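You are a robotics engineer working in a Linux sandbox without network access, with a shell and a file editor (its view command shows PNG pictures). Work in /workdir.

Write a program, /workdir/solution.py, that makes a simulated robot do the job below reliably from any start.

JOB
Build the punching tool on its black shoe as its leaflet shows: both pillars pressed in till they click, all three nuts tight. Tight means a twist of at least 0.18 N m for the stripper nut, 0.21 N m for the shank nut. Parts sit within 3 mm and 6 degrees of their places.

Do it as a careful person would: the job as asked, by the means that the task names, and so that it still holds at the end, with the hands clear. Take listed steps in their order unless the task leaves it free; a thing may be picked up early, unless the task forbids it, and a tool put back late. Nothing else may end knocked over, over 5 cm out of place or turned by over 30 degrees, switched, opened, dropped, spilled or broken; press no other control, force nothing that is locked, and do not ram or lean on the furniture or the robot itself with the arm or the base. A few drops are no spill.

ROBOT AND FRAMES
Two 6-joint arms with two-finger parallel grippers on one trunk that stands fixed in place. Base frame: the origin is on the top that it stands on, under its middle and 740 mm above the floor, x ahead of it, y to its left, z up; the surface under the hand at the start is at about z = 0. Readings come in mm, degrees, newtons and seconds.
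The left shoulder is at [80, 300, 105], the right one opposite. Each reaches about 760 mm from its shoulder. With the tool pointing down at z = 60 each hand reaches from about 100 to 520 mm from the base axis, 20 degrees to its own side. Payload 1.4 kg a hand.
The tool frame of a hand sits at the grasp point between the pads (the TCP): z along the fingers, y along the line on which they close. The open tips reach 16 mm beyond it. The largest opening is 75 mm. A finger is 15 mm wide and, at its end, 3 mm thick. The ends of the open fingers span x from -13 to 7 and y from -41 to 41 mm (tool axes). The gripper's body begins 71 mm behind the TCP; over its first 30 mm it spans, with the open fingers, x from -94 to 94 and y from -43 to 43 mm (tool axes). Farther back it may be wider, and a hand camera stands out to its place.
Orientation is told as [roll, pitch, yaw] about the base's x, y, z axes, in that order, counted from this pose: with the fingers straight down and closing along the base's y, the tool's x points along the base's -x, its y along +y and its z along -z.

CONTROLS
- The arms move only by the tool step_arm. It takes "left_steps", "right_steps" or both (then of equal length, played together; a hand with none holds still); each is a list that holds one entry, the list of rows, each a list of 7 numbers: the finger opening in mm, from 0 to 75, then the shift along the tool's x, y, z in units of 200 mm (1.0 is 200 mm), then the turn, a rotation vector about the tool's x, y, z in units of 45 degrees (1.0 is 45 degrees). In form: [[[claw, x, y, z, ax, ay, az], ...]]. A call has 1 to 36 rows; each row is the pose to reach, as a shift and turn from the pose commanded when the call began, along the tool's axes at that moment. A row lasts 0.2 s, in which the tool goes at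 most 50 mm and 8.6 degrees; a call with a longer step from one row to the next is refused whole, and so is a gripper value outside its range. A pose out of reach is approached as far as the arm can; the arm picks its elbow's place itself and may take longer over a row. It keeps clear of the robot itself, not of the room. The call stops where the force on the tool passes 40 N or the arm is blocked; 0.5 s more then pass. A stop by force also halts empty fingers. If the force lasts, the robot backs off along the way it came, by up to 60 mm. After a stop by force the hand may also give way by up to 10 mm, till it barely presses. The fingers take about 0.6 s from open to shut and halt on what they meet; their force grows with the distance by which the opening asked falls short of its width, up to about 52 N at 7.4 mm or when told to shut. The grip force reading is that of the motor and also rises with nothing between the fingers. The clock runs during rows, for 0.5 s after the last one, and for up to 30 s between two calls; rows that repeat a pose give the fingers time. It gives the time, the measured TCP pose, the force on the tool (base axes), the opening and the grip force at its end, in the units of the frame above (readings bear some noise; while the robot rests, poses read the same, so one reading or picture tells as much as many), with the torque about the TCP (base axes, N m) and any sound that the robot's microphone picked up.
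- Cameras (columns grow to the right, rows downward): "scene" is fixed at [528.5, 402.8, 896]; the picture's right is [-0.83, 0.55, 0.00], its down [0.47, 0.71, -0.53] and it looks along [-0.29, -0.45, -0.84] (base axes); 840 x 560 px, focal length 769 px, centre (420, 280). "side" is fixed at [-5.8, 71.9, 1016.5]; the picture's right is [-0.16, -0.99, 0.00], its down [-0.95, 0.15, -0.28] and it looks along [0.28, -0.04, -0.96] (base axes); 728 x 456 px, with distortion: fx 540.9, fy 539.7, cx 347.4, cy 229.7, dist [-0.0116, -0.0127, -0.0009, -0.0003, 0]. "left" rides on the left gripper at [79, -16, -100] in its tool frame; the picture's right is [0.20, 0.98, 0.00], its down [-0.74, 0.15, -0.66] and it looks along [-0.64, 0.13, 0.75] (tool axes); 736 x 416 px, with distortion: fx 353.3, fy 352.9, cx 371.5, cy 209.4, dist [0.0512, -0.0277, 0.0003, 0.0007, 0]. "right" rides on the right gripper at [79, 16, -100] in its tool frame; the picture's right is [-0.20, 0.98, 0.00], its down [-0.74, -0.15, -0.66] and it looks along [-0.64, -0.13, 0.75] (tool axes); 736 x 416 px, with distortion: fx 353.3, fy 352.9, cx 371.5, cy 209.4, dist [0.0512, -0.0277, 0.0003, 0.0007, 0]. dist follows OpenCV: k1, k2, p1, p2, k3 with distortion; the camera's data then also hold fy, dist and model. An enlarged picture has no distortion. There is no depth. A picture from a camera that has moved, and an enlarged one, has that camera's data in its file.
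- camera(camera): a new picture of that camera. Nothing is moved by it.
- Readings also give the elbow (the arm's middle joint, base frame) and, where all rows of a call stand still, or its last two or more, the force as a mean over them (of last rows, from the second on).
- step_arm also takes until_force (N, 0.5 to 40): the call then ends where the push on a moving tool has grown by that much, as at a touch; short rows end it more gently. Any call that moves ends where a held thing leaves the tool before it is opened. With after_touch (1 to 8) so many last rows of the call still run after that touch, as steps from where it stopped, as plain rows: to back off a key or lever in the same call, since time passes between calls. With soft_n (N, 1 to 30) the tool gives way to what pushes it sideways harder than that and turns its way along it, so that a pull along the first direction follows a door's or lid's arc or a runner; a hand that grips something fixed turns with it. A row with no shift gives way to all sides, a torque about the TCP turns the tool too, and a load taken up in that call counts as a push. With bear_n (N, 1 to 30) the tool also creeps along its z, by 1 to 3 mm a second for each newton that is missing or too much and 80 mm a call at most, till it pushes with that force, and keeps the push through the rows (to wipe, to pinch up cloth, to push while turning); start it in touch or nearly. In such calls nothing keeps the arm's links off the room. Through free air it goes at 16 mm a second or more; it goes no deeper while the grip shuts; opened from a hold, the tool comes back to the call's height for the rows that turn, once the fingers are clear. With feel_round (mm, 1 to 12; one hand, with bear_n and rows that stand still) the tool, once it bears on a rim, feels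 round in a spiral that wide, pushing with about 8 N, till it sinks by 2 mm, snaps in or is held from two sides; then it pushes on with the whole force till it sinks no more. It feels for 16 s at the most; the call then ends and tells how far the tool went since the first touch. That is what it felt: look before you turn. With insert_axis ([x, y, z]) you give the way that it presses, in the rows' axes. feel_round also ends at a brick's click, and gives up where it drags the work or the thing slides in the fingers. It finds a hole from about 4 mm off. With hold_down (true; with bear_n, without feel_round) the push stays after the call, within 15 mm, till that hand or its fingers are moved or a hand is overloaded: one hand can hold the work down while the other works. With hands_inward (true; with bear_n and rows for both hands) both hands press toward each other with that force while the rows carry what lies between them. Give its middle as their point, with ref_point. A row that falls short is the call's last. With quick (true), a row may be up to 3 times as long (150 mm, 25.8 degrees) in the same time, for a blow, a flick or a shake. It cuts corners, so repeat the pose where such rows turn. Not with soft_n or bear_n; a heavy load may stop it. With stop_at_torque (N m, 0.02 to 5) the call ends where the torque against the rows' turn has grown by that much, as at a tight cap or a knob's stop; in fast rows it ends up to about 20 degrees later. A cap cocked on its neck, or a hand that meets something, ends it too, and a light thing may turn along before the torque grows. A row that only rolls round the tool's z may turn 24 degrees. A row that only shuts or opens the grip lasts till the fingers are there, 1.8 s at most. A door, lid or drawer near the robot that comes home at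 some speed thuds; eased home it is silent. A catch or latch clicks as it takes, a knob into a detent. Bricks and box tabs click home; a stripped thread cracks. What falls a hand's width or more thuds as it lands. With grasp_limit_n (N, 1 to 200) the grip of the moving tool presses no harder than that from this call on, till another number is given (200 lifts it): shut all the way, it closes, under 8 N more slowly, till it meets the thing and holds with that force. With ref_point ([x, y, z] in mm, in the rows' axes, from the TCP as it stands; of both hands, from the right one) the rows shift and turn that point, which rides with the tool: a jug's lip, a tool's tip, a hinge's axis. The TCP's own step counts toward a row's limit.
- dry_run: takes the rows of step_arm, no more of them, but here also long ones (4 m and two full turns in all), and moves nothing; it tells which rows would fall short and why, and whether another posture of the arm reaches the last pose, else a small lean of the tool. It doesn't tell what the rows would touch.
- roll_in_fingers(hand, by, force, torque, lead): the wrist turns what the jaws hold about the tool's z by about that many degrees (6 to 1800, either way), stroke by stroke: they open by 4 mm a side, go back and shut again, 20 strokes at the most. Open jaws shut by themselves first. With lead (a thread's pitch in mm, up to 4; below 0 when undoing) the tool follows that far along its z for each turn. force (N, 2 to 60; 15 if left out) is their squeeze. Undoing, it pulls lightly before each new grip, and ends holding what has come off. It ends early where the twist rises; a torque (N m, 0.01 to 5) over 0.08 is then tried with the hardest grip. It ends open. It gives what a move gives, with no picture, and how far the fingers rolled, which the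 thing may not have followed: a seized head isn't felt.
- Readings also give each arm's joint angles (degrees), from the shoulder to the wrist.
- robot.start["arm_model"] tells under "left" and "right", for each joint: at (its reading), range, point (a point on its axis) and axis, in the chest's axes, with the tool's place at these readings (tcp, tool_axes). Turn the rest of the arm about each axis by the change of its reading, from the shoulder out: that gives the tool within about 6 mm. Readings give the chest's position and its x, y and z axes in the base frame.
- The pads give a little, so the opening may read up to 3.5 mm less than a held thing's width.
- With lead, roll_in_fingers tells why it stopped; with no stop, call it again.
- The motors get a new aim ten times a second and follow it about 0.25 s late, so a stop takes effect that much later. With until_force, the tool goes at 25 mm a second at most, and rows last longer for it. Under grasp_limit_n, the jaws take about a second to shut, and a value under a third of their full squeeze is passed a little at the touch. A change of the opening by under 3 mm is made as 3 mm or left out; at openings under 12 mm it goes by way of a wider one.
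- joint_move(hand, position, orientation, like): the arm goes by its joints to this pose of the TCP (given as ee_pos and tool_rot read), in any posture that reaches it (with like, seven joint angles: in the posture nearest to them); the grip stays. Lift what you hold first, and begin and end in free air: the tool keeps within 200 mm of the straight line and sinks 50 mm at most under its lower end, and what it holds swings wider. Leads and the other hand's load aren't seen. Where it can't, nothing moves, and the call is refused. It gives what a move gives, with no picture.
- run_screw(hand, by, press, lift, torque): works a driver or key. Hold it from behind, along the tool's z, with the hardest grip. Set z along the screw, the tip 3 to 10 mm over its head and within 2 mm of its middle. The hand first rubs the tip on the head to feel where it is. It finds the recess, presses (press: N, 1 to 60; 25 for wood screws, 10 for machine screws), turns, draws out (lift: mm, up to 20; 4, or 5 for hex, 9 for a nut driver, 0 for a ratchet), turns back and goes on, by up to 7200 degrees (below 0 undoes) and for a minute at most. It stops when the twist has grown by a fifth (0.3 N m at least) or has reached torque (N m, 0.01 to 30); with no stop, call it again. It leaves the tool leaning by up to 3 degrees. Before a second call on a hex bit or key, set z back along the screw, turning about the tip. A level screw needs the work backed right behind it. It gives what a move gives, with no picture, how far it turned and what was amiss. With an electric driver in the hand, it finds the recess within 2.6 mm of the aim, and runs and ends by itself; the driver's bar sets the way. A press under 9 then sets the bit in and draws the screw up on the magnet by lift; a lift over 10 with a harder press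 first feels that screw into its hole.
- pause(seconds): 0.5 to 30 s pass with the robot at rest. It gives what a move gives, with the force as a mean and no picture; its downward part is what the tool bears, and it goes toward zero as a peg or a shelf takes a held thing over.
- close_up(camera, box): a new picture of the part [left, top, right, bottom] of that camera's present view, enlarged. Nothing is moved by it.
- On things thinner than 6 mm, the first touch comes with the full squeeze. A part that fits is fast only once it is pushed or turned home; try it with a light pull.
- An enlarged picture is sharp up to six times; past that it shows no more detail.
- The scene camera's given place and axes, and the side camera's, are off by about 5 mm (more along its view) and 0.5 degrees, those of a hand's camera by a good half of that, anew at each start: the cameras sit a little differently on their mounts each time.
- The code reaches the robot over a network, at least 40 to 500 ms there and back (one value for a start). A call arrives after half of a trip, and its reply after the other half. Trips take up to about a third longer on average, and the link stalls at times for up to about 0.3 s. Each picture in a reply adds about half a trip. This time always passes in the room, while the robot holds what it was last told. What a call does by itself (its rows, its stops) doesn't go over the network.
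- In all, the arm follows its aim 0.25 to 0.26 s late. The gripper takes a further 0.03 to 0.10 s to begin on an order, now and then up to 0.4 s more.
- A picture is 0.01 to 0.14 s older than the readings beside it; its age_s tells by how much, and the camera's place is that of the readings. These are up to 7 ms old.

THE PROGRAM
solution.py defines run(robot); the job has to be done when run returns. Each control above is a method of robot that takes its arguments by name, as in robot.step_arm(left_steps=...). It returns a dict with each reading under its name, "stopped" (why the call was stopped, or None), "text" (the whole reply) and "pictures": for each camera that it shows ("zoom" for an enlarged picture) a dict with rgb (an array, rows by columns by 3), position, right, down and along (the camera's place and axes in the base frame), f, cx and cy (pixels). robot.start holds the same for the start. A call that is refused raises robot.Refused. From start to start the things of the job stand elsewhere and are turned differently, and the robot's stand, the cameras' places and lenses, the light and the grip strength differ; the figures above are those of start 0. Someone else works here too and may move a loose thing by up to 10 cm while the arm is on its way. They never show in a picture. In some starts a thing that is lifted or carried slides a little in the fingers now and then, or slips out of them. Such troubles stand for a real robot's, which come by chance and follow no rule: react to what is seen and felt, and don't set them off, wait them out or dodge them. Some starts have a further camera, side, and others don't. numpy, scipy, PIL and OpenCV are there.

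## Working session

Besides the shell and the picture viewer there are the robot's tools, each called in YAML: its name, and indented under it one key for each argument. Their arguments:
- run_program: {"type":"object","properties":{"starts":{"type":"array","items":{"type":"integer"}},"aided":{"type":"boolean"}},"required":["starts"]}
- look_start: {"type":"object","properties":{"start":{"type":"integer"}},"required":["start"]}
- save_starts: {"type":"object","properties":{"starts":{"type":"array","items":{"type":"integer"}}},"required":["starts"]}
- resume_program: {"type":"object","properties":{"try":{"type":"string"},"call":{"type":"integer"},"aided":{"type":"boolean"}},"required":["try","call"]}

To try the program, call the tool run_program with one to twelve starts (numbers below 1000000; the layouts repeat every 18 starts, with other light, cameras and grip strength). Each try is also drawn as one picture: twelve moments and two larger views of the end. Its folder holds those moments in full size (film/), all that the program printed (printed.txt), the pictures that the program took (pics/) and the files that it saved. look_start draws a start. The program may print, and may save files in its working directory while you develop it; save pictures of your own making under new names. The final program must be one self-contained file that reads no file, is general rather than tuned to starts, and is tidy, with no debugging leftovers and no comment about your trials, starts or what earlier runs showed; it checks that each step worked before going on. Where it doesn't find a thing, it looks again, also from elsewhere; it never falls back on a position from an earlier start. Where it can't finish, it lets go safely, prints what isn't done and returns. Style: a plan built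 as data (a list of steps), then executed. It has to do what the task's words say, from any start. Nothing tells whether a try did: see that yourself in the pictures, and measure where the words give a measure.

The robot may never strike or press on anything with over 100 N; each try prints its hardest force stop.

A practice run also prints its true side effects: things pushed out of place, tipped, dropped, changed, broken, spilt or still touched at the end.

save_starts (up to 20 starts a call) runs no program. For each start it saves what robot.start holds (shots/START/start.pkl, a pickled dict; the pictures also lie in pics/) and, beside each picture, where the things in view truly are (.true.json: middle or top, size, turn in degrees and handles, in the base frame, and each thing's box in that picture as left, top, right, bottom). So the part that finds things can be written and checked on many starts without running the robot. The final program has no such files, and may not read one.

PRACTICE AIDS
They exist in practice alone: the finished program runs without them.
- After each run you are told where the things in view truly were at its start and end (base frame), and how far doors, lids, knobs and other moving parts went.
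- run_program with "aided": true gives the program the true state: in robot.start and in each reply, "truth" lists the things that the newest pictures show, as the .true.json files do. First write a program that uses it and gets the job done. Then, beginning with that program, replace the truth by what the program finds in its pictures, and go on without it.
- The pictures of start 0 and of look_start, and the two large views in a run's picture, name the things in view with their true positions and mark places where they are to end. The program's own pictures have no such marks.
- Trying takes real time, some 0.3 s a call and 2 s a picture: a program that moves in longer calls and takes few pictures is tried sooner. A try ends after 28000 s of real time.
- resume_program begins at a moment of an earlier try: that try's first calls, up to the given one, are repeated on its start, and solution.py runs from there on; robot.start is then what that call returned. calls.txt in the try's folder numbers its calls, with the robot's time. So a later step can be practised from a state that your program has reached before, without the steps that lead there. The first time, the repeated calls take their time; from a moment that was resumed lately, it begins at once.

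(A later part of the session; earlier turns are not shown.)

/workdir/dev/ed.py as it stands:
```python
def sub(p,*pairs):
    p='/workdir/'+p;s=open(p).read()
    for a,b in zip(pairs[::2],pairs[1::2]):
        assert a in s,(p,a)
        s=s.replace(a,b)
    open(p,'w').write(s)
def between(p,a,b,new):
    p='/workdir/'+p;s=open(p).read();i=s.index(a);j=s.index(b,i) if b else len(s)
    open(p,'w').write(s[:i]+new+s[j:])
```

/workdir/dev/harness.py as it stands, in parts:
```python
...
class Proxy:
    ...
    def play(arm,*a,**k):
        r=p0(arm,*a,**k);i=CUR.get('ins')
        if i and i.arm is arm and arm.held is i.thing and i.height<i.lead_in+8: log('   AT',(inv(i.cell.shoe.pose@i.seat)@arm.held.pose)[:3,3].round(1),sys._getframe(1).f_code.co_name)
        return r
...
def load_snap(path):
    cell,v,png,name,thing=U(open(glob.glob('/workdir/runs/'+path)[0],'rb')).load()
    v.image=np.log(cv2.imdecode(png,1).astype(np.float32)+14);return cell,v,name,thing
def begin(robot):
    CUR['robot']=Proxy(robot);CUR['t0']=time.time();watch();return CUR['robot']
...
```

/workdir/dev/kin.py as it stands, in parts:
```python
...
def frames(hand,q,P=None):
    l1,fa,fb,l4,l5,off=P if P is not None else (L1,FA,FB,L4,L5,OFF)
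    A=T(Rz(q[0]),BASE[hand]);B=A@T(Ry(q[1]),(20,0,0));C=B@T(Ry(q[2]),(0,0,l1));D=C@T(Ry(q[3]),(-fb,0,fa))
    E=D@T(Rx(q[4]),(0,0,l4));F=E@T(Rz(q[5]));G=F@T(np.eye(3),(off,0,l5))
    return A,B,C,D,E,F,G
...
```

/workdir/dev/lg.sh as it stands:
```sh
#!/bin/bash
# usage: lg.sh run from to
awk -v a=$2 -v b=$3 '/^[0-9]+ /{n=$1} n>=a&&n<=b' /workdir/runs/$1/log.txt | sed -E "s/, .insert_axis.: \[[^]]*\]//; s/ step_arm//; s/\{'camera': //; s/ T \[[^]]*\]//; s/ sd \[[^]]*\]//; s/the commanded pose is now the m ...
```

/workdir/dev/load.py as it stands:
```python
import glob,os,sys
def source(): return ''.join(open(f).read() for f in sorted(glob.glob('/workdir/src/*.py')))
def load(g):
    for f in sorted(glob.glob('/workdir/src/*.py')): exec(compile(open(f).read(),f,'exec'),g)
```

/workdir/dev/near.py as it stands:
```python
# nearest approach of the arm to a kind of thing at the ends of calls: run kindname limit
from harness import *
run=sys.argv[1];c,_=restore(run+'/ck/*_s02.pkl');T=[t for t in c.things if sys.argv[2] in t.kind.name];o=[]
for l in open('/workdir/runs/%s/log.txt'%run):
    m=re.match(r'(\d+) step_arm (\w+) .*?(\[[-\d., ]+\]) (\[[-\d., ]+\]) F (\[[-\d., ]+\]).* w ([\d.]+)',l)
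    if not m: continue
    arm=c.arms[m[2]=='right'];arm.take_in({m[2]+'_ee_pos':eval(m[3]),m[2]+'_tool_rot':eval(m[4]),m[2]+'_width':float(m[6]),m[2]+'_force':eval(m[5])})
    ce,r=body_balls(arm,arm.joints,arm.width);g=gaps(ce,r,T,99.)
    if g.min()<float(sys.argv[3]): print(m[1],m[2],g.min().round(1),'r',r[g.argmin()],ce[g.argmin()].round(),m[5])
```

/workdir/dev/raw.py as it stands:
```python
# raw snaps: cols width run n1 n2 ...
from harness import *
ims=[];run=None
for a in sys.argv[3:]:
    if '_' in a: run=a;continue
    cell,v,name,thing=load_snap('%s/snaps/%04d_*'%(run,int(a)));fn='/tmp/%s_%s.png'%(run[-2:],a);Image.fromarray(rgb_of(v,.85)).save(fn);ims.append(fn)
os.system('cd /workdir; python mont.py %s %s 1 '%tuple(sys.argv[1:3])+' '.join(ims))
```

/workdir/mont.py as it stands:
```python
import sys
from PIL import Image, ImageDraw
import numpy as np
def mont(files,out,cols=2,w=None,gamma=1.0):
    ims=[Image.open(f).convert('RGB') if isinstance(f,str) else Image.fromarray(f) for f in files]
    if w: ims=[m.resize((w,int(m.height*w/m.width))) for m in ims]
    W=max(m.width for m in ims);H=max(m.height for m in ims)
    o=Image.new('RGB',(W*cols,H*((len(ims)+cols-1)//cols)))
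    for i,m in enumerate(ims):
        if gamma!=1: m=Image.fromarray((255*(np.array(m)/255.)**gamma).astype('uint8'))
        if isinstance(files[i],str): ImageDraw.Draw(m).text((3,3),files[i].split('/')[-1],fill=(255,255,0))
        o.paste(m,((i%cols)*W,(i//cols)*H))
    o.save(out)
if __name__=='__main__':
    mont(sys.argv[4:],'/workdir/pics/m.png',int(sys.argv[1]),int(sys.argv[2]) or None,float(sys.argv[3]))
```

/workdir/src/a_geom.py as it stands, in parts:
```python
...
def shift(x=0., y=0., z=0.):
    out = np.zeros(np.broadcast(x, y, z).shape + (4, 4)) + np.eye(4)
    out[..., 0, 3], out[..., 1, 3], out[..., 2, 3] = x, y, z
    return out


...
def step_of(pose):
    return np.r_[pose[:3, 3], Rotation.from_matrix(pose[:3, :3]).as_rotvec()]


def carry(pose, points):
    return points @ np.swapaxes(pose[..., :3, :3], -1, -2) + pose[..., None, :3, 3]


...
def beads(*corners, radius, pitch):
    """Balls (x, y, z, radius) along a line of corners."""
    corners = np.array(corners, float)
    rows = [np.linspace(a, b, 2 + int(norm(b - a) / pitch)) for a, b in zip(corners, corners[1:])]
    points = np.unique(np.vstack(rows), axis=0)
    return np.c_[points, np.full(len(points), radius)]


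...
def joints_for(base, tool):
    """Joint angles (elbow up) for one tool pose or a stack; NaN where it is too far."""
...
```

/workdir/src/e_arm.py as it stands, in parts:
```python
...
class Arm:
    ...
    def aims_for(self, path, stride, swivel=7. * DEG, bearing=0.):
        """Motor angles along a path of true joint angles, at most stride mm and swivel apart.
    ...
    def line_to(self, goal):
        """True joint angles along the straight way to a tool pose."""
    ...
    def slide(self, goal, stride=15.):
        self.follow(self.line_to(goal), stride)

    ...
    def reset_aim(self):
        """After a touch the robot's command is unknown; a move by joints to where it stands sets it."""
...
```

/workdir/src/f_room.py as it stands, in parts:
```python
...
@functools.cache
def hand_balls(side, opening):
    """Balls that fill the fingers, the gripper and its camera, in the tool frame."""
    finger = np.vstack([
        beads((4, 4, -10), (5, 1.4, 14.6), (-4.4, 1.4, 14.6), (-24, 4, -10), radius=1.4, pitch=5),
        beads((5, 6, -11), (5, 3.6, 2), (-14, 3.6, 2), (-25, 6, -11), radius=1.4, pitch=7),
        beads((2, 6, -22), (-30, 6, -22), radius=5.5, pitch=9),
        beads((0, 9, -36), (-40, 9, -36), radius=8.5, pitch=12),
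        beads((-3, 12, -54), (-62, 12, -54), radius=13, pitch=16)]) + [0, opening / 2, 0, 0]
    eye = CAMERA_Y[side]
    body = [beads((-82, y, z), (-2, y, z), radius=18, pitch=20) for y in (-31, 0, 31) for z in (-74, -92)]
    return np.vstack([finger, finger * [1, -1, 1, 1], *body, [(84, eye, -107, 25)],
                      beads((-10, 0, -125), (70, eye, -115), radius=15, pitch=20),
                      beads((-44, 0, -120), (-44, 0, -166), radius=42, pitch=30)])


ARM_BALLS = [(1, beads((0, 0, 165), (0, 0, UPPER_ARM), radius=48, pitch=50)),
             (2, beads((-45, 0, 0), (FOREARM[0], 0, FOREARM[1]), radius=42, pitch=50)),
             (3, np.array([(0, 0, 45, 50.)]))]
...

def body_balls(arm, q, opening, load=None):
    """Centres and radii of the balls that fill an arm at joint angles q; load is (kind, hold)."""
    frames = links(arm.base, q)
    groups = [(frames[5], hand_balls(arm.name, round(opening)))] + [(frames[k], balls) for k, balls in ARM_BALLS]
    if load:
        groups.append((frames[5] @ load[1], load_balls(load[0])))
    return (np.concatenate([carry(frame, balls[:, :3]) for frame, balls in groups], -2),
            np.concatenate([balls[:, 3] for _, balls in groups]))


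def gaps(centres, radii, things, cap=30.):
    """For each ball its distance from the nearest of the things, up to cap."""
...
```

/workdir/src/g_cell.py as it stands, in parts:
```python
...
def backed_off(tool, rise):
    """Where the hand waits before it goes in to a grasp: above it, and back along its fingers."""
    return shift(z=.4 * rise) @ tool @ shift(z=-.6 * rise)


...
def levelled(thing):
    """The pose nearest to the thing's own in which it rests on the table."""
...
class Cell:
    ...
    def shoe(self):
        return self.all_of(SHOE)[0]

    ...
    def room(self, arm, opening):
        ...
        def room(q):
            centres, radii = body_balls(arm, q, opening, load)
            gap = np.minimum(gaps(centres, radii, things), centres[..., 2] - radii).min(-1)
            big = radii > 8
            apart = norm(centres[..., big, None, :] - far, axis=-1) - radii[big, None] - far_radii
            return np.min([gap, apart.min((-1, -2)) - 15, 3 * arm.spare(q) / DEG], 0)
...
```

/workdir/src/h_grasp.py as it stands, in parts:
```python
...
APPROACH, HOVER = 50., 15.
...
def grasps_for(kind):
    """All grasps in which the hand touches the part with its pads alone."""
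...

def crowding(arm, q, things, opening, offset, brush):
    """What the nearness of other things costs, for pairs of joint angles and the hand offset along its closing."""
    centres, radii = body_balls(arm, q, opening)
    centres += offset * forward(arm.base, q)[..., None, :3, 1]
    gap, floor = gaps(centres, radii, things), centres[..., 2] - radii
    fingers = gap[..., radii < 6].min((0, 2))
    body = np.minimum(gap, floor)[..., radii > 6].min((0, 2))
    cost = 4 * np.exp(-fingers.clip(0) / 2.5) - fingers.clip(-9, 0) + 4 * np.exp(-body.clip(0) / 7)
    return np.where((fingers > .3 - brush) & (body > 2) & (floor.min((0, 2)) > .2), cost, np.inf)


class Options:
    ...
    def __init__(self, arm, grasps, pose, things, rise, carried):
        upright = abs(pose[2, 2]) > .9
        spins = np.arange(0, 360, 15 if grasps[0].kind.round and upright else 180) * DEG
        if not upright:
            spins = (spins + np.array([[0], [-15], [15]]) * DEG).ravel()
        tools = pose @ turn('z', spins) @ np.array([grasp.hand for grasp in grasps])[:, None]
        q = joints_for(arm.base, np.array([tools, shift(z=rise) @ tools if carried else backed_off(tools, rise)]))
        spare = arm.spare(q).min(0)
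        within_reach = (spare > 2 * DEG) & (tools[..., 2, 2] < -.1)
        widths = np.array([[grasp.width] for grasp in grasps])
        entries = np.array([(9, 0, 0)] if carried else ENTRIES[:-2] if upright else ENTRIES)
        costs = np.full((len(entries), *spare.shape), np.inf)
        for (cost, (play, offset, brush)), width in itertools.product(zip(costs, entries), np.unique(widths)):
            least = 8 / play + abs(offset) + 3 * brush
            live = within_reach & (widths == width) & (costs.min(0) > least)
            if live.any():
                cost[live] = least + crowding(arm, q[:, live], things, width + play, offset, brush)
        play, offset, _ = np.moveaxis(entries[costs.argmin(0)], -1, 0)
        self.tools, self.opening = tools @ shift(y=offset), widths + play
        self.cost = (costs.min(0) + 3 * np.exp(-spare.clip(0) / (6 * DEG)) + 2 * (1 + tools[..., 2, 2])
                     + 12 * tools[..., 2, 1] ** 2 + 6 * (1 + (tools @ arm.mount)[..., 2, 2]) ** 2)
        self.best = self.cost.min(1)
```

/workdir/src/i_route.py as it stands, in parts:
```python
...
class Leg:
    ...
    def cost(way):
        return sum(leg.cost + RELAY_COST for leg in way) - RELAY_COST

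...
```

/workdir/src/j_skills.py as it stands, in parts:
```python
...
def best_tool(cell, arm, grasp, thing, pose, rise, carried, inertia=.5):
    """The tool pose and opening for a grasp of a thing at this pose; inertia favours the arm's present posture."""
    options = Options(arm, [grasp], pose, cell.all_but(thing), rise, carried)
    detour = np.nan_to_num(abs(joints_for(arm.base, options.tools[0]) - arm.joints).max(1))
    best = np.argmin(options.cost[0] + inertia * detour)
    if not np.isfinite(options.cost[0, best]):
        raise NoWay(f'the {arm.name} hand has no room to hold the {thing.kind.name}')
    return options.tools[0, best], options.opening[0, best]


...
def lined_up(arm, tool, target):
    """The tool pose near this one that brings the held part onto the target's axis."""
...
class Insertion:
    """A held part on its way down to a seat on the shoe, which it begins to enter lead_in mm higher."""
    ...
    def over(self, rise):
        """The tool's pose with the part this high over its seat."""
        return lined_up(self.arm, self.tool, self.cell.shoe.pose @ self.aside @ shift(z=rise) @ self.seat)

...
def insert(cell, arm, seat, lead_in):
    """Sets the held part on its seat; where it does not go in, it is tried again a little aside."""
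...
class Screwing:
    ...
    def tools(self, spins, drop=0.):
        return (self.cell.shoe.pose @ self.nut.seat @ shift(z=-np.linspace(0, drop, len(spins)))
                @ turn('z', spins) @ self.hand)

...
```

```bash
cd /workdir && grep -h "^G\[" runs/048*/log.txt; grep -n "STEP" runs/048_start69/log.txt | head; dev/lg.sh 048_start69 140 185 150 | grep -v VET
```

```text
G[4 2 2] leafl[-29 -23   0] leafl[8 6 0] plate[ 1 -2  0] rack[0 4 0] punch[1 2 0] bar[-1  1  0] nut[2 1 0] nut[-2  0  0] sprin[-1  2  0] sprin[0 3 0] shank[ 3 -2  1]a0 pilla[-2  1  0]a0 pilla[0 2 0]a0 die[0 2 1]
G[-3 -5  2] leafl[-3 -8  0] leafl[7 4 0] plate[-1  3  0] rack[4 1 0] punch[3 1 0] bar[-3 -5  0] nut[-2 -3  0] sprin[0 6 0] sprin[2 0 0] shank[1 1 0]a0 pilla[ 3 -1  0]a0 pilla[ 7 -1  1]a0 die[3 3 0] nut[-4 -3  0]
G[-1 -2  3] leafl[-6  7  0] leafl[11  0  0] plate[ 0 -1  0] rack[2 3 0] punch[2 1 0] bar[1 0 0] nut[1 1 0] nut[ 2 -1  0] sprin[2 1 0] sprin[2 2 0] shank[ 1 -4  0]a0 pilla[-1  2  0]a0 pilla[0 0 0]a89 die[1 1 0]
G[ 6 -1 -3] leafl[7 7 0] leafl[16  9  0] plate[-2  0  0] rack[2 0 0] punch[3 2 0] bar[ 0  0 -1] nut[ 2 -2  0] nut[1 0 0] sprin[4 3 0] sprin[0 2 0] shank[-3  1  0]a0 pilla[0 2 0]a0 pilla[1 0 0]a0 die[3 2 0]
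G[-2 -2 -1] leafl[ 23 -80   0] leafl[6 3 0] plate[-1 -1  0] rack[0 0 0] punch[1 1 0] bar[-1 -1  0] nut[ 2 -3  0] nut[ 0 -1  0] sprin[ 0 -1  0] sprin[-1  1  0] shank[-1  1  0]a0 pilla[ 0  2 -1]a0 pilla[-1  1  0]a0 die[-2  1  0]
G[-4 -1  3] leafl[-19 -47   0] leafl[7 9 0] plate[-2 -2  1] rack[1 1 0] punch[2 0 0] bar[-1  0  0] nut[ 0 -1  0] nut[ 1 -1  0] sprin[4 3 0] sprin[0 0 0] shank[-1 -4  0]a1 pilla[3 1 0]a0 pilla[ 1 -2  0]a11 die[5 2 0]
1:STEP 0 find the shoe
57:STEP 1 find the parts
294:STEP 2 set the die into the shoe
141 left t 191.8 rows 11  [333.8, 85.3, 78.3] [-1.1, -1.4, 30.9] F [0.8, -0.3, -0.3] w 47.0 0.1  
142 close_up 'left', 'box': [237, 38, 513, 194]}
   settle 0.9
LOOK die [331.88  93.75  11.11] [-0.89 -0.17  0.1 ] True False
143 close_up 'left', 'box': [179, 131, 536, 333]}
   settle 0.87
LOOK rack [399.45 148.03  16.62] [-0.2  -3.33 -0.04] True False
145 left t 194.4 rows 6  [333.9, 85.9, 28.8] [-1.1, -1.7, 31.0] F [-0.6, 0.4, 1.6] w 47.0 0.0  
146 left t 195.4 rows 1 {'grasp_limit_n': 200} [333.0, 86.7, 28.6] [-0.8, -1.6, 30.9] F [1.4, -0.9, 1.1] w 26.7 51.4  
148 left t 196.7 rows 3  [333.7, 86.8, 69.6] [-0.6, -1.5, 30.9] F [-0.5, 0.8, -2.9] w 26.7 51.0  
149 close_up 'left', 'box': [253, 100, 497, 239]}
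   fit [-0.61 -0.53  0.59] [-0.19 -0.46 -0.  ] sup [(np.float32(0.98), 137)]
   fit [-0.71 -0.52  0.69] [-0.18 -0.66 -0.  ] sup [(np.float32(0.98), 137)]
151 left t 198.9 rows 6  [344.5, -62.8, 65.8] [-1.9, -0.8, 28.2] F [2.4, -2.1, -1.5] w 26.7 51.4  
153 close_up 'left', 'box': [103, 0, 615, 289]}
   fit [-0.11 -0.64 -0.26] [-0.22 -0.46 -0.  ] sup [(np.float32(0.95), 140)]
   fit [-0.29 -0.59 -0.09] [-0.24 -0.81 -0.01] sup [(np.float32(0.95), 138)]
   fit [-1.36 -0.3   1.49] [-0.17 -0.18 -0.13] sup [(np.float32(0.91), 294)]
   fit [-1.36 -0.3   1.49] [-0.17 -0.17 -0.13] sup [(np.float32(0.91), 294)]
   fit [-0.    0.    0.01] [-0.01 -0.01 -0.  ] sup [(np.float32(0.91), 294)]
155 left t 200.5 rows 2  [343.7, -61.7, 59.6] [-1.4, -0.6, 28.3] F [1.1, -0.7, -1.1] w 26.7 50.9  
156 close_up 'left', 'box': [90, 0, 619, 299]}
   fit [-0.29 -0.58  0.01] [-0.21 -0.48 -0.  ] sup [(np.float32(0.96), 137)]
   fit [-0.46 -0.53  0.19] [-0.22 -0.81 -0.01] sup [(np.float32(0.95), 137)]
   fit [-0.97 -0.04  1.21] [-0.13 -0.22 -0.08] sup [(np.float32(0.91), 291)]
   fit [-0.97 -0.04  1.21] [-0.13 -0.22 -0.08] sup [(np.float32(0.91), 291)]
   fit [-0.  0.  0.] [-0.   -0.01 -0.  ] sup [(np.float32(0.91), 291)]
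158 left t 202.2 rows 2  [342.9, -62.1, 52.1] [-1.6, -0.8, 28.6] F [-1.0, 2.0, -2.7] w 26.7 51.0  
   AT [ 0.7  0.9 10.9] follow
160 left t 203.7 rows 4  [345.1, -61.6, 54.3] [-1.7, -0.9, 28.5] F [1.0, -1.3, -0.5] w 26.7 50.6  
   AT [ 0.1 -0.  13.1] follow
161 left t 205.3 rows 5  [344.3, -62.5, 50.7] [-1.8, -0.8, 28.4] F [2.2, -2.3, 3.4] w 26.7 51.0  
   AT [-0.3  0.1  9.5] feel_in
162 joint_move left t 206.2 rows 0  [343.8, -62.4, 50.8] [-1.7, -0.8, 28.4] F [0.0, 0.8, -0.3] w 26.7 51.6  
163 left t 212.6 rows 29  [344.1, -61.6, 50.3] [-1.6, -0.8, 28.4] F [1.6, -1.5, 2.1] w 26.7 51.4  
   AT [0.1 1.  9.1] circle
164 joint_move left t 213.4 rows 0  [343.8, -61.8, 50.4] [-1.6, -0.7, 28.4] F [-2.7, 1.8, -0.4] w 26.7 51.4  
165 left t 219.8 rows 29  [344.3, -61.3, 50.1] [-1.4, -0.6, 28.4] F [-1.8, -0.1, 1.8] w 26.7 51.3  
   AT [0.4 1.  9. ] circle
166 joint_move left t 220.7 rows 0  [343.6, -61.9, 50.5] [-1.4, -0.5, 28.3] F [-1.2, 1.5, -0.7] w 26.7 50.7  
167 left t 227.1 rows 29  [344.2, -61.1, 49.9] [-1.4, -0.7, 28.3] F [-2.3, 2.2, 0.0] w 26.7 50.8  
   AT [0.7 1.1 8.8] circle
168 joint_move left t 227.9 rows 0  [343.2, -61.7, 50.3] [-1.4, -0.5, 28.2] F [-0.8, 2.0, -0.8] w 26.7 51.8  
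170 left t 229.2 rows 3  [342.9, -62.7, 66.9] [-1.6, -0.5, 28.1] F [4.1, -3.4, -0.1] w 26.7 50.8  
171 close_up 'left', 'box': [100, 0, 614, 290]}
   fit [-0.14 -0.64 -0.24] [-0.2  -0.45 -0.  ] sup [(np.float32(0.95), 140)]
   fit [-0.3  -0.59 -0.08] [-0.23 -0.76 -0.01] sup [(np.float32(0.95), 138)]
   fit [-1.1   0.4   1.53] [-0.13 -0.11 -0.08] sup [(np.float32(0.88), 295)]
   fit [-1.1   0.4   1.53] [-0.13 -0.11 -0.08] sup [(np.float32(0.88), 295)]
   fit [-0.    0.    0.01] [-0.01 -0.   -0.  ] sup [(np.float32(0.88), 295)]
173 left t 230.8 rows 2  [344.5, -59.5, 58.3] [-1.1, -0.7, 28.5] F [2.5, -1.1, -0.5] w 26.7 50.9  
   AT [ 1.8  0.6 17.1] follow
174 close_up 'left', 'box': [87, 0, 617, 300]}
   fit [-0.4  -0.54  0.16] [-0.2  -0.53 -0.  ] sup [(np.float32(0.98), 137)]
   fit [-0.49 -0.53  0.23] [-0.2  -0.81 -0.01] sup [(np.float32(0.98), 137)]
   fit [0.14 0.21 1.4 ] [-0.16 -0.24 -0.01] sup [(np.float32(0.91), 285)]
   fit [0.14 0.21 1.4 ] [-0.16 -0.24 -0.01] sup [(np.float32(0.91), 285)]
   fit [-0.  0.  0.] [-0.   -0.01 -0.  ] sup [(np.float32(0.91), 285)]
176 left t 232.2 rows 1  [346.1, -59.7, 53.9] [-1.7, -0.8, 28.5] F [-2.0, 1.5, -1.0] w 26.7 50.8  
   AT [ 1.7 -0.4 12.4] follow
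177 left t 233.6 rows 4  [344.2, -62.4, 50.5] [-2.3, -0.6, 28.4] F [3.9, -2.6, 3.5] w 26.7 51.1  
   AT [-0.1 -0.1  8.9] feel_in
178 joint_move left t 234.4 rows 0  [343.8, -62.4, 50.4] [-2.2, -0.5, 28.3] F [-0.4, 0.8, 0.4] w 26.7 50.5  
179 left t 240.8 rows 29  [344.4, -61.0, 49.9] [-1.9, -0.7, 28.4] F [1.1, -2.4, 4.4] w 26.7 51.0  
   AT [0.4 1.1 8.4] circle
180 joint_move left t 241.7 rows 0  [343.4, -61.7, 50.5] [-1.9, -0.5, 28.4] F [-0.4, 1.2, 1.0] w 26.7 50.9  
181 left t 248.1 rows 29  [344.2, -60.6, 49.7] [-2.0, -0.3, 28.4] F [-5.8, 5.2, 1.0] w 26.7 50.8  
   AT [0.5 1.5 8.2] circle
182 joint_move left t 248.9 rows 0  [342.6, -62.4, 50.6] [-2.2, -0.1, 28.3] F [-3.7, 2.8, -1.5] w 26.7 51.0  
183 left t 255.4 rows 29  [343.6, -60.7, 49.9] [-1.8, -0.4, 28.5] F [0.1, -1.0, 2.8] w 26.7 51.4  
   AT [0.5 2.1 8.4] circle
184 joint_move left t 256.2 rows 0  [343.0, -61.3, 50.4] [-1.9, -0.3, 28.4] F [-1.1, 1.5, 0.8] w 26.7 50.6  
```

```bash
cd /workdir && for r in 048_start66 048_start69 048_start70 048_start71 048_start94 048_start67; do echo $r; awk '/^STEP 2/{f=1} /^STEP 3/{f=0} f' runs/$r/log.txt | grep -E "AT|LEG" | head -60 | awk '{if($1=="LEG") printf "\n%s\n",$0; else {gsub(/[\[\]]/," "); printf "%s,%s,%s%s ",$2,$3,$4,substr($5,1,2)}}'; echo; done; dev/py /workdir/dev/raw.py 2 600 048_start69 156 174
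```

```text
048_start66

LEG die left tilt 0 cost 4.0 seat 1s
-1.1,0.,12.7fo -0.1,0.2,11.7fo 0.5,0.5,10.1fe 0.9,0.9,9.8ci 0.4,0.6,9.7ci 0.4,0.6,9.9ci 2.3,0.8,12.9fo 0.4,-0.6,15.3fo 2.,0.3,12.1fo 1.4,-0.3,9.7fe 1.3,0.5,9.5ci 1.3,0.7,9.6ci 1.4,1.4,9.2ci -1.7,1.8,13.4fo 0.2,1.4,12.3fo 0.6,1.4,12.1fo -2.,0.2,14.3fo -2.3,0.5,10.3fe -1.9,1.6,9.9ci -1.7,1.5,10.ci -1.7,1.7,10.1ci -0.1,-1.9,16.4fo -1.2,-0.7,13.9fo -0.8,-0.8,10.5fe -0.7,-0.4,10.3ci -0.6,0.2,10.1ci -1.2,-1.1,9.9ci 65.1,-102.9,-5.8fo 65.1,-103.,-10.5si 
LEG die left tilt 0 cost 4.0 seat 0s
-0.2,0.1,12.8fo -0.9,-0.6,10.fe -0.8,-0.5,9.7ci 0.4,1.3,2.8ci die,True,True 
048_start69

LEG die left tilt 0 cost 4.7 seat 1s
0.7,0.9,10.9fo 0.1,-0.,13.1fo -0.3,0.1,9.5fe 0.1,1.,9.1ci 0.4,1.,9.ci 0.7,1.1,8.8ci 1.8,0.6,17.1fo 1.7,-0.4,12.4fo -0.1,-0.1,8.9fe 0.4,1.1,8.4ci 0.5,1.5,8.2ci 0.5,2.1,8.4ci -0.1,2.4,16.7fo -1.2,1.8,10.6fo -1.5,1.5,10.1fe -0.2,0.9,9.5ci -0.1,1.4,9.2ci -0.5,1.8,9.2ci 0.1,1.2,10.7fo -0.1,-1.9,13.8fo -2.9,-2.3,9.8fe -1.5,-2.2,9.6ci -1.3,-2.1,9.6ci -2.3,-1.9,8.8ci 141.8,40.2,-6.fo 141.7,40.7,-11.4si 
LEG die left tilt 0 cost 4.5 seat 0s
0.1,-0.,13.1fo -0.,-1.8,9.5fe 0.3,-1.5,9.1ci 1.1,-1.2,9.1ci 1.5,-0.8,9.ci 1.,-0.2,17.8fo 1.5,-0.5,13.8fo 0.9,-2.5,9.9fe 1.4,-1.5,9.ci 1.4,-1.5,8.9ci 1.9,-1.3,9.ci -0.5,1.,13.8fo 0.1,-1.4,9.7fe 1.4,-1.5,9.2ci 0.8,-1.,9.2ci 1.2,-1.2,9.ci -1.2,-1.9,14.9fo -0.7,-2.8,9.4fe 0.2,-2.8,8.8ci -0.2,-2.5,8.5ci -0.5,-2.6,8.7ci 139.5,40.8,-5.8fo 139.5,41.,-11.5si 
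LEG die left tilt 0 cost 4.5 seat 0s
-0.2,0.4,13.7fo 0.8,-1.4,9.9fe 0.6,-0.9,9.7ci 0.8,-0.8,9.5ci 1.3,-0.8,8.8ci 1.,0.2,17.2fo 1.2,-0.1,13.5fo 1.2,-2.1,9.9fe 
048_start70

LEG die left tilt 7 cost 4.4 seat 1s
0.2,0.2,11.6fo -0.3,-0.3,8.7fe 0.7,-2.1,-0.4ci die,True,True 
048_start71

LEG die right tilt 0 cost 3.8 seat 0s
0.,-0.8,12.7fo 0.5,-0.2,3.8fe 0.2,0.1,0.2si die,True,True 
048_start94

LEG die left tilt 22 cost 5.4 seat 0s
1.6,0.6,16.fo -0.7,-0.6,16.3fo -0.1,0.3,3.1fe -0.3,-0.5,2.8si die,True,True 
048_start67

LEG die right tilt 0 cost 3.9 seat 0s
0.4,-0.2,13.2fo 0.4,-0.1,8.4fe 0.6,0.3,8.2ci -0.,0.4,2.8ci die,True,True 
```

View /workdir/pics/m.png

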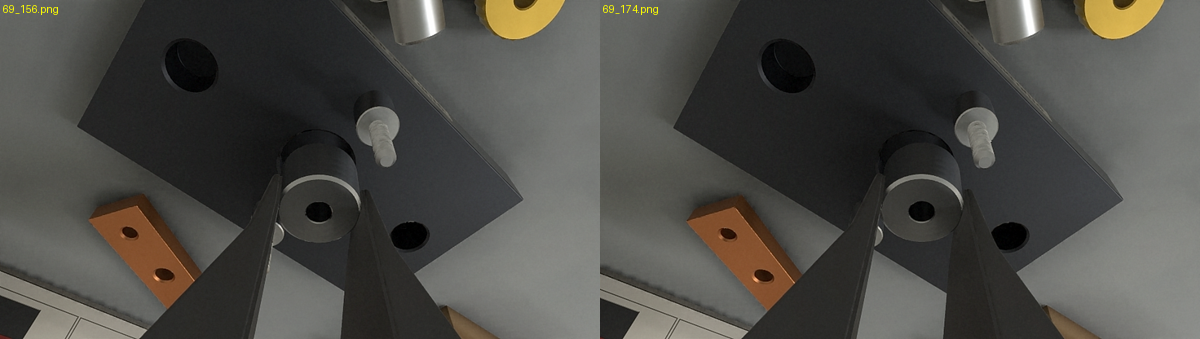

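```bash
cd /workdir && cat > /tmp/a.py <<'E'
from harness import *
for k in STOCK:
    if k.grips:
        g=grasps_for(k);print(k.name,len(g),sorted({(x.width,x.aside) for x in g}),round(min(x.tilt for x in g)/DEG),round(max(x.tilt for x in g)/DEG))
E
dev/py /tmp/a.py; cat > /tmp/e.py <<'E'
from ed import *
between('src/f_room.py','def hand_balls','    eye = CAMERA_Y','''def hand_balls(side, *openings):
    """Balls that fill the fingers at each of these openings, the gripper and its camera, in the tool frame."""
    finger = np.vstack([
        beads((4, 4, -10), (5, 1.4, 14.6), (-4.4, 1.4, 14.6), (-24, 1.4, -10), (-31, 1.4, -20), radius=1.4, pitch=5),
        beads((5, 6, -11), (5, 3.6, 2), (-14, 3.6, 2), (-25, 6, -11), radius=1.4, pitch=7),
        beads((2, 6, -22), (-30, 6, -22), radius=5.5, pitch=9),
        beads((0, 9, -36), (-40, 9, -36), radius=8.5, pitch=12),
        beads((-3, 12, -54), (-62, 12, -54), radius=13, pitch=16)])
    finger = np.vstack([finger + [0, opening / 2, 0, 0] for opening in openings])
''')
sub('src/f_room.py','def body_balls(arm, q, opening, load=None):','def body_balls(arm, q, *openings, load=None):',
'''    groups = [(frames[5], hand_balls(arm.name, round(opening)))] + [(frames[k], balls) for k, balls in ARM_BALLS]
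''','''    groups = [(frames[k], balls) for k, balls in [(5, hand_balls(arm.name, *map(round, openings))), *ARM_BALLS]]
''')
sub('src/g_cell.py','body_balls(arm, q, opening, load)','body_balls(arm, q, opening, load=load)')
sub('src/h_grasp.py','def crowding(arm, q, things, opening, offset, brush):','def crowding(arm, q, things, openings, offset, brush):',
'body_balls(arm, q, opening)','body_balls(arm, q, *openings)','things, width + play, offset','things, (width, width + play), offset')
E
dev/py /tmp/e.py; dev/py /tmp/a.py; grep -n "body_balls\|hand_balls" src/*.py dev/near.py | cut -c1-150; dev/lg.sh 048_start66 150 165 150 | grep -v "fit\|VET" | tail -8;  awk '/^STEP 12/{f=1} /^STEP 13/{f=0} f' runs/048_start67/log.txt | sed -E "s/ T \[[^]]*\]//" | cut -c1-150 | head -24
```

```text
punch plate 115 [(44, -34), (44, -18), (44, 0), (44, 18), (44, 34)] -135 135
punch 37 [(15, 0)] -135 135
stripper bar 156 [(26, -34), (26, -18), (26, 0), (26, 18), (26, 34)] -135 135
stripper nut 37 [(25, 0)] -135 135
spring 37 [(25, 0)] -135 135
shank nut 94 [(18, 0), (29, 0)] -135 135
pillar 162 [(16, -42), (16, -20), (16, 0), (16, 40)] -135 128
die 37 [(27, 0)] -135 135
punch plate 115 [(44, -34), (44, -18), (44, 0), (44, 18), (44, 34)] -135 135
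punch 37 [(15, 0)] -135 135
stripper bar 156 [(26, -34), (26, -18), (26, 0), (26, 18), (26, 34)] -135 135
stripper nut 37 [(25, 0)] -135 135
spring 37 [(25, 0)] -135 135
shank nut 94 [(18, 0), (29, 0)] -135 135
pillar 161 [(16, -42), (16, -20), (16, 0), (16, 40)] -135 128
die 37 [(27, 0)] -135 135
src/f_room.py:6:def hand_balls(side, *openings):
src/f_room.py:38:def body_balls(arm, q, *openings, load=None):
src/f_room.py:41:    groups = [(frames[k], balls) for k, balls in [(5, hand_balls(arm.name, *map(round, openings))), *ARM_BALLS]]
src/g_cell.py:128:        far, far_radii = body_balls(other, other.joints, 75)
src/g_cell.py:132:            centres, radii = body_balls(arm, q, opening, load=load)
src/h_grasp.py:30:        balls = hand_balls('left', grasp.width + 2)
src/h_grasp.py:37:    centres, radii = body_balls(arm, q, *openings)
src/j_skills.py:45:    cell.look_round(arm, thing, carry(tool, hand_balls(arm.name, round(opening))[:, :3]))
src/j_skills.py:258:            centres, radii = body_balls(arm, q[1, free], opening)
dev/near.py:8:    ce,r=body_balls(arm,arm.joints,arm.width);g=gaps(ce,r,T,99.)
   AT [0.9 0.9 9.8] circle
161 joint_move left t 279.6 rows 0  [263.7, -32.2, 49.3] [1.9, -0.7, -163.5] F [-1.5, -0.1, -1.3] w 26.7 53.9  
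162 left t 286.3 rows 29  [264.5, -32.2, 48.8] [2.2, -0.8, -163.3] F [-0.6, -1.4, 3.4] w 26.7 53.8  
   AT [0.4 0.6 9.7] circle
163 joint_move left t 287.4 rows 0  [263.8, -32.2, 49.1] [2.1, -0.7, -163.4] F [-3.1, 4.3, -1.0] w 26.7 54.0  
164 left t 294.2 rows 29  [264.6, -32.2, 49.0] [2.2, -1.0, -163.2] F [-0.6, -2.8, 3.4] w 26.7 53.9  
   AT [0.4 0.6 9.9] circle
165 joint_move left t 295.3 rows 0  [263.9, -32.5, 49.1] [2.2, -0.9, -163.4] F [0.0, 3.5, 0.4] w 26.7 54.1  
STEP 12 slip the first spring over its pillar
LEG spring right tilt 22 cost 2.5 seat 1s
560 step_arm right t 747.9 rows 1  [340.7, -137.7, 137.0] [2.3, -1.4, -30.5] F [-0.2, 0.2, 0.8] w 44.5 0.1  
562 step_arm right t 749.8 rows 6  [158.5, -54.4, 82.4] [2.3, 21.7, -29.8] F [3.3, 0.5, 1.0] w 44.5 0.1  
563 close_up {'camera': 'right', 'box': [245, 65, 499, 209]}
   settle 0.77
LOOK spring [147.04 -56.74  21.9 ] [-1.66 -3.13  0.4 ] True False
LEG spring right tilt 22 cost 2.5 seat 1s
565 step_arm right t 751.5 rows 1  [154.0, -57.5, 83.0] [1.7, 22.0, -29.8] F [2.5, 0.7, -0.7] w 44.5 0.1  
566 close_up {'camera': 'right', 'box': [250, 70, 504, 213]}
   settle 0.77
LOOK spring [145.37 -59.86  22.3 ] [-0.25 -1.    0.  ] True False
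LEG spring right tilt 22 cost 2.5 seat 1s
568 step_arm right t 753.0 rows 1  [156.4, -57.8, 83.2] [2.1, 21.7, -30.1] F [2.4, 1.5, 0.2] w 44.5 0.1  
569 close_up {'camera': 'right', 'box': [245, 68, 499, 212]}
   settle 0.77
LOOK spring [145.12 -60.86  22.3 ] [2.11 0.57 0.03] True False
LEG spring right tilt 22 cost 2.5 seat 1s
571 step_arm right t 754.5 rows 1  [157.0, -57.0, 83.1] [2.1, 21.9, -30.0] F [-0.3, -1.4, -1.9] w 44.5 0.0  
572 close_up {'camera': 'right', 'box': [247, 71, 501, 214]}
   settle 0.77
LOOK spring [147.23 -60.29  22.34] [-2.   -0.18  0.02] True False
LEG spring right tilt 22 cost 2.5 seat 1s
574 step_arm right t 756.1 rows 1  [155.7, -56.0, 82.1] [2.4, 21.7, -30.0] F [0.7, -1.0, 0.9] w 44.5 0.1  
```

```bash
cd /workdir && cat > /tmp/e.py <<'E'
from ed import *
sub('src/h_grasp.py','''        self.tools, self.opening = tools @ shift(y=offset), widths + play
''','''        self.tools, self.opening = tools @ shift(y=offset), widths + play
        self.detour = np.nan_to_num(abs(q[1] - arm.joints).max(-1))
''')
sub('src/j_skills.py','''    detour = np.nan_to_num(abs(joints_for(arm.base, options.tools[0]) - arm.joints).max(1))
    best = np.argmin(options.cost[0] + inertia * detour)
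''','''    best = np.argmin(options.cost[0] + inertia * options.detour[0])
''')
E
cat > /tmp/a.py <<'E'
from harness import *
cell,v,name,thing=load_snap('048_start67/snaps/0566_*');arm=cell.arms[1]
thing=[t for t in cell.things if norm(t.middle-thing.middle)<1][0]
g=[g for g in grasps_for(SPRING) if abs(g.tilt/DEG-22.5)<1][0]
for i in (.5,20):
    tool,o=best_tool(cell,arm,g,thing,levelled(thing),APPROACH,False,i);print(np.degrees(joints_for(arm.base,backed_off(tool,42))-arm.joints))
for f in ('048_start69/snaps/0156_*',sorted(glob.glob('/workdir/runs/048_start66/snaps/*_look.pkl'))[1][14:]):
    cell,v,name,thing=load_snap(f);arm=cell.arms[0]
    for h in (14,12,10,8,4,0):
        tool=lined_up(arm,arm.tool,cell.shoe.pose@shift(z=10+h));b=hand_balls('left',27);print(h,gaps(carry(tool,b[:,:3]),b[:,3],[cell.shoe]).min().round(1),end='; ')
    print()
E
dev/py /tmp/a.py; dev/py /tmp/e.py; dev/py /tmp/a.py | head -2;  dev/lg.sh 048_start70 553 612 130 | grep -E "LEG|LOOK|fit|>>|SEAT|AT"
```

```text
[ 0.31  0.15  1.63 -2.48  0.05  0.57]
[  2.62   7.59  -6.25   2.76   1.9  -12.86]
14 3.2; 12 1.7; 10 0.4; 8 0.3; 4 -1.8; 0 -2.6; 
14 6.0; 12 4.8; 10 4.2; 8 3.6; 4 3.0; 0 -0.2; 
[ 0.31  0.15  1.63 -2.48  0.05  0.57]
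[ 0.31  0.15  1.63 -2.48  0.05  0.57]
   fit [-0.15  0.42 -0.17] [0.03 0.07 0.15] sup [(np.float32(0.84), 163)]
   fit [-0.17  0.41 -0.17] [0.03 0.08 0.16] sup [(np.float32(0.85), 164)]
>> ! 14 555 the punch plate has slipped out of the fingers mount/attempt/insert/travel
LOOK punch plate [230.62 -51.3   13.  ] [0. 0. 0.] False False
LOOK punch plate [230.62 -51.3   13.  ] [0. 0. 0.] False False
LOOK punch plate [247.13 -51.3   13.  ] [-16.87   3.45   0.04] True False
LEG punch plate right tilt 15 cost 4.2 seat 0s
LOOK punch plate [230.26 -47.85  13.04] [-0.22 -0.43  0.07] True False
   fit [ 1.47  1.58 -5.67] [0.06 0.23 0.12] sup [(np.float32(0.49), 141)]
   fit [  4.13   2.14 -11.39] [0.02 5.91 0.59] sup [(np.float32(0.72), 140)]
>> ! 14 589 the right hand has no room to hold the punch plate mount/attempt/insert/init
   fit [-0.18 -0.   -0.02] [0.05 0.14 0.06] sup [(np.float32(0.71), 141)]
   fit [-0.19 -0.   -0.02] [0.05 0.18 0.06] sup [(np.float32(0.73), 141)]
LOOK punch plate [ 270. -140.   13.] [0.59 2.47 0.11] True False
LOOK punch plate [ 270.59 -137.53   13.11] [-0.11  1.19 -0.42] True False
```

```bash
cd /workdir && ls runs/048_start66/snaps | grep -E "_look.pkl" | head -11 | tr '\n' ' '; cat > /tmp/a.py <<'E'
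from harness import *
L=sorted(glob.glob('/workdir/runs/048_start66/snaps/*_look.pkl'))
os.system('cd /workdir; python mont.py 2 700 1 '+' '.join('runs/048_start66/fits/%s.jpg'%os.path.basename(L[k])[:4] for k in (1,9)))
for k in (1,9):
    cell,v,name,thing=load_snap(L[k][14:]);arm=cell.arms[0]
    tool=lined_up(arm,arm.tool,cell.shoe.pose@shift(z=20));print(carry(inv(tool)@cell.shoe.pose,np.array([[0,30,55],[0,-30,55.]])),step_of(inv(arm.gripped)@arm.hold),np.degrees(arm.errors[:6]))
E
dev/py /tmp/a.py; dev/lg.sh 048_start66 150 160 130 | grep -v "VET" | head -22
```

```text
0150_look.pkl 0153_look.pkl 0168_look.pkl 0171_look.pkl 0188_look.pkl 0191_look.pkl 0210_look.pkl 0213_look.pkl 0257_look.pkl 0260_look.pkl 0287_look.pkl [[-28.68  -7.69  -9.27]
 [ 29.23   8.01  -9.04]] [ 0.02  0.26  0.7   0.   -0.01  0.  ] [ 0.14  0.58 -0.84  2.06 -0.75 -1.31]
[[-28.13  -7.58  -9.63]
 [ 29.81   8.01  -9.37]] [-0.75  0.36  0.96  0.   -0.01  0.  ] [ 0.14  0.58 -0.84  2.06 -0.75 -1.31]
150 close_up 'left', 'box': [124, 0, 626, 284]}
   fit [ 0.05  0.25 -0.7 ] [-0.01 -0.39  0.  ] sup [(np.float32(0.9), 135)]
   fit [ 0.04  0.25 -0.74] [-0.01 -0.84 -0.  ] sup [(np.float32(0.9), 134)]
   fit [-0.05  0.65  1.32] [-0.02  0.04 -0.02] sup [(np.float32(0.78), 320)]
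   fit [-0.05  0.65  1.32] [-0.02  0.04 -0.01] sup [(np.float32(0.78), 320)]
   fit [0.   0.   0.01] [ 0.  0. -0.] sup [(np.float32(0.78), 320)]
152 left t 264.3 rows 2  [265.9, -34.3, 59.4] [2.5, -0.9, -163.2] F [0.7, -3.0, 0.0] w 26.7 53.1  
153 close_up 'left', 'box': [111, 0, 626, 291]}
   fit [ 0.16  0.26 -0.82] [-0.02 -0.34  0.  ] sup [(np.float32(0.89), 135)]
   fit [ 0.15  0.24 -0.84] [-0.01 -0.71 -0.  ] sup [(np.float32(0.89), 134)]
   fit [-0.16  0.34  1.12] [-0.02  0.02  0.03] sup [(np.float32(0.8), 320)]
   fit [-0.16  0.34  1.12] [-0.02  0.02  0.03] sup [(np.float32(0.8), 320)]
   fit [0. 0. 0.] [-0. -0.  0.] sup [(np.float32(0.8), 320)]
155 left t 267.0 rows 2  [264.8, -33.9, 51.8] [2.3, -1.0, -163.6] F [0.3, 0.2, -1.1] w 26.7 53.9  
   AT [-1.1  0.  12.7] follow
157 left t 268.9 rows 3  [264.3, -33.1, 50.7] [2.1, -1.0, -163.4] F [0.2, 0.2, -0.8] w 26.7 54.1  
   AT [-0.1  0.2 11.7] follow
158 left t 270.6 rows 4  [264.7, -32.1, 49.2] [2.3, -1.0, -163.2] F [-0.9, -1.1, 3.3] w 26.7 53.3  
   AT [ 0.5  0.5 10.1] feel_in
159 joint_move left t 271.7 rows 0  [263.5, -32.3, 49.2] [2.2, -1.0, -163.4] F [-1.0, 2.3, -0.3] w 26.7 54.0  
160 left t 278.4 rows 29  [264.2, -31.9, 48.8] [1.9, -0.8, -163.5] F [-1.1, -0.4, 3.5] w 26.7 53.9  
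   AT [0.9 0.9 9.8] circle
```

View /workdir/pics/m.png

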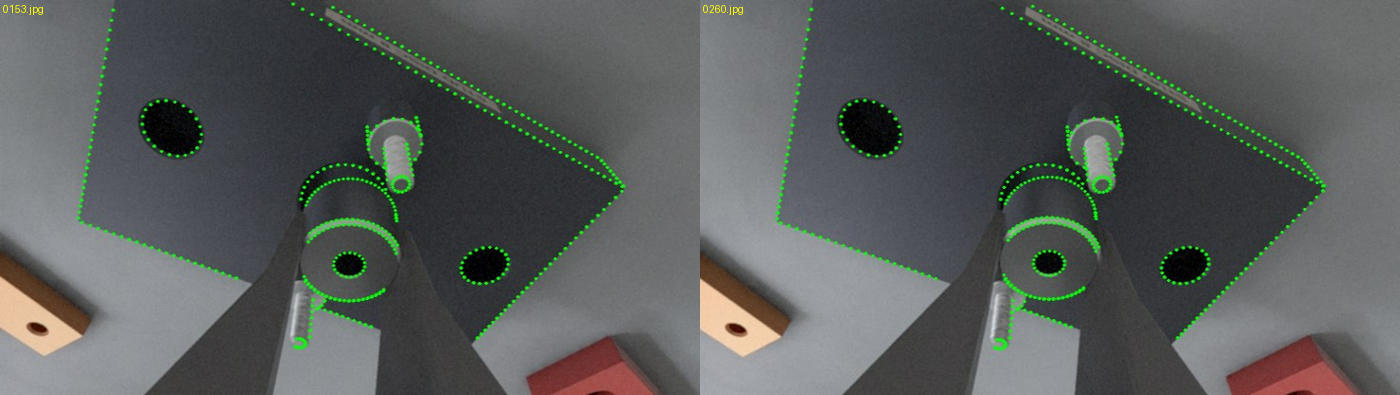

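```bash
cd /workdir && cat > solution.py <<'E'
import sys;sys.path.insert(0,'/workdir/dev')
from harness import *
def run(robot):
    robot=begin(robot);cell,v,name,thing=load_snap('048_start66/snaps/0153_*');arm=cell.arms[0]
    i=Insertion(cell,arm,shift(z=10),10);i.tool=arm.tool
    i.aside=shift(6,0)
    def at(): return (inv(cell.shoe.pose@i.aside@i.seat)@arm.held.pose)[:3,3]
    arm.slide(i.over(13),3)
    arm.play(arm.aims_for(arm.line_to(i.over(5)), 2))
    for radius,bear in ((3.5,3),(3.5,1.5),(6,3)):
        phase = np.linspace(0, np.pi, 60)
        x, y = radius * np.sin(phase) * [np.cos(8 * phase), np.sin(8 * phase)]
        arm.reset_aim()
        aims=arm.aims_for(joints_for(arm.base, shift(x, y) @ i.over(i.height-1)), .62 * radius, bearing=bear)[:36]
        o=[]
        for k in range(0,len(aims)):
            arm.play(aims[k:k+1]);o.append('%.1f,%.1f,%.1f'%tuple(at()))
        print(radius,bear,' '.join(o))
E
```

```text
(no output)
```

resume_program:
  try: "048_start66"
  call: 153

```text
start 66: the program ran to its end; ended at 369 s after 91 calls; force stops 0; side effects: punch die is still touched; picture: runs/049_start66/film.png
truly, at the start (base frame, mm): die shoe middle [268.0, -26.0, 28.0], turned -87.0 degrees; die spring middle [312.0, 240.0, 22.0], turned -42.0 degrees; die spring middle [254.0, 225.0, 22.0], turned -53.0 degrees; round die middle [351.0, 53.0, 11.0], turned 113.0 degrees; stripper bar middle [160.0, 80.0, 5.0], turned -30.0 degrees; punch plate middle [216.0, -236.0, 13.0], turned -106.0 degrees; round punch middle [350.0, 195.0, 37.0], turned -90.0 degrees; guide pillar middle [287.0, 101.0, 11.0], turned 102.0 degrees; stripper nut middle [79.0, -54.0, 7.0], turned -138.0 degrees; guide pillar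 middle [159.0, 183.0, 11.0], turned 142.0 degrees; stripper nut middle [324.0, -195.0, 7.0], turned -8.0 degrees; shank nut middle [346.0, -293.0, 15.0], turned 40.0 degrees; round stone middle [334.0, 372.0, 10.0], turned -90.0 degrees; hexagon stone middle [336.0, 428.0, 9.0], turned -76.0 degrees; small round stone middle [282.0, 400.0, 9.0], turned -90.0 degrees; hexagon stone middle [228.0, 370.0, 9.0], turned -50.0 degrees
truly, at the end (base frame, mm): die shoe middle [268.0, -26.0, 28.0], turned -87.0 degrees; die spring middle [312.0, 240.0, 22.0], turned -42.0 degrees; die spring middle [254.0, 225.0, 22.0], turned -53.0 degrees; round die middle [270.0, -18.0, 31.0], turned 86.0 degrees; stripper bar middle [160.0, 80.0, 5.0], turned -30.0 degrees; punch plate middle [216.0, -236.0, 13.0], turned -106.0 degrees; round punch middle [350.0, 195.0, 37.0], turned -90.0 degrees; guide pillar middle [287.0, 101.0, 11.0], turned 102.0 degrees; stripper nut middle [79.0, -54.0, 7.0], turned -138.0 degrees; guide pillar middle [159.0, 183.0, 11.0], turned 142.0 degrees; stripper nut middle [324.0, -195.0, 7.0], turned -8.0 degrees; shank nut middle [346.0, -293.0, 15.0], turned 40.0 degrees; punching tool leaflet middle [529.0, -28.0, 133.0], turned -86.0 degrees; hexagon stone middle [228.0, 370.0, 9.0], turned -50.0 degrees; round stone middle [334.0, 372.0, 10.0], turned -90.0 degrees; small round stone middle [282.0, 400.0, 9.0], turned -90.0 degrees
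3.5 3 -0.0,0.0,9.9 -0.4,1.2,9.9 -0.5,1.0,9.7 -0.2,0.2,9.7 -0.2,-0.1,9.9 0.0,-0.1,9.9 -0.3,1.3,9.7 -0.7,1.2,9.9 -1.0,2.8,9.9 -1.2,2.9,9.8 -1.1,2.6,9.7 -0.7,2.2,9.5 -0.7,1.8,9.7 -0.5,0.4,9.7 -0.3,0.4,9.9 -0.3,0.6,9.8 -0.4,1.0,10.0 -0.7,1.4,10.1 -0.7,1.6,9.8 -0.8,1.7,9.6 -0.6,1.5,9.7 -0.1,1.3,9.4 -0.7,1.0,10.1 -0.6,1.0,9.8 -0.2,1.0,9.8 -0.8,1.7,10.0 -0.4,1.8,9.6 -0.5,1.1,9.8
3.5 1.5 -0.2,0.7,10.2 -0.8,1.2,10.0 -0.9,1.6,9.7 -0.6,0.9,9.9 0.1,-0.7,9.9 0.2,-0.7,9.9 0.2,-0.4,10.1 -0.2,0.2,10.2 0.0,2.2,9.9 0.3,2.4,9.8 -0.2,2.3,9.9 -0.4,2.1,9.8 0.2,0.8,9.8 0.3,0.4,9.9 0.2,-0.4,9.9 0.6,-0.7,10.0 1.0,-0.5,10.2 0.6,-0.0,10.0 0.2,2.1,10.0 -0.1,2.7,10.0 -0.1,2.8,10.0 -0.3,1.8,10.1 0.1,0.4,9.5 0.3,-0.1,9.9 0.3,-0.2,10.0 -0.2,0.1,10.2 -0.1,0.4,10.0 0.4,0.9,10.0 -0.1,0.1,9.9
6 3 -0.1,0.5,9.6 0.1,1.2,9.7 -0.2,0.2,9.8 -0.1,-0.4,10.0 1.2,-1.1,9.9 1.3,-0.9,9.8 2.0,0.6,10.1 2.6,1.5,9.8 1.3,4.0,9.9 0.8,3.7,9.8 1.2,3.1,9.7 1.3,2.9,9.5 1.3,0.5,10.2 1.0,-3.4,9.8 1.2,-3.5,9.7 1.0,-3.4,10.1 0.8,-2.1,9.8 0.8,-0.2,9.8 0.8,1.2,9.6 0.3,1.6,9.5 0.1,1.4,9.5 0.3,0.5,9.6 0.7,-0.3,9.9 1.2,-1.7,9.5 1.5,-1.3,9.8 1.3,-0.1,10.1 1.3,0.7,9.7 1.1,-0.5,9.9
```

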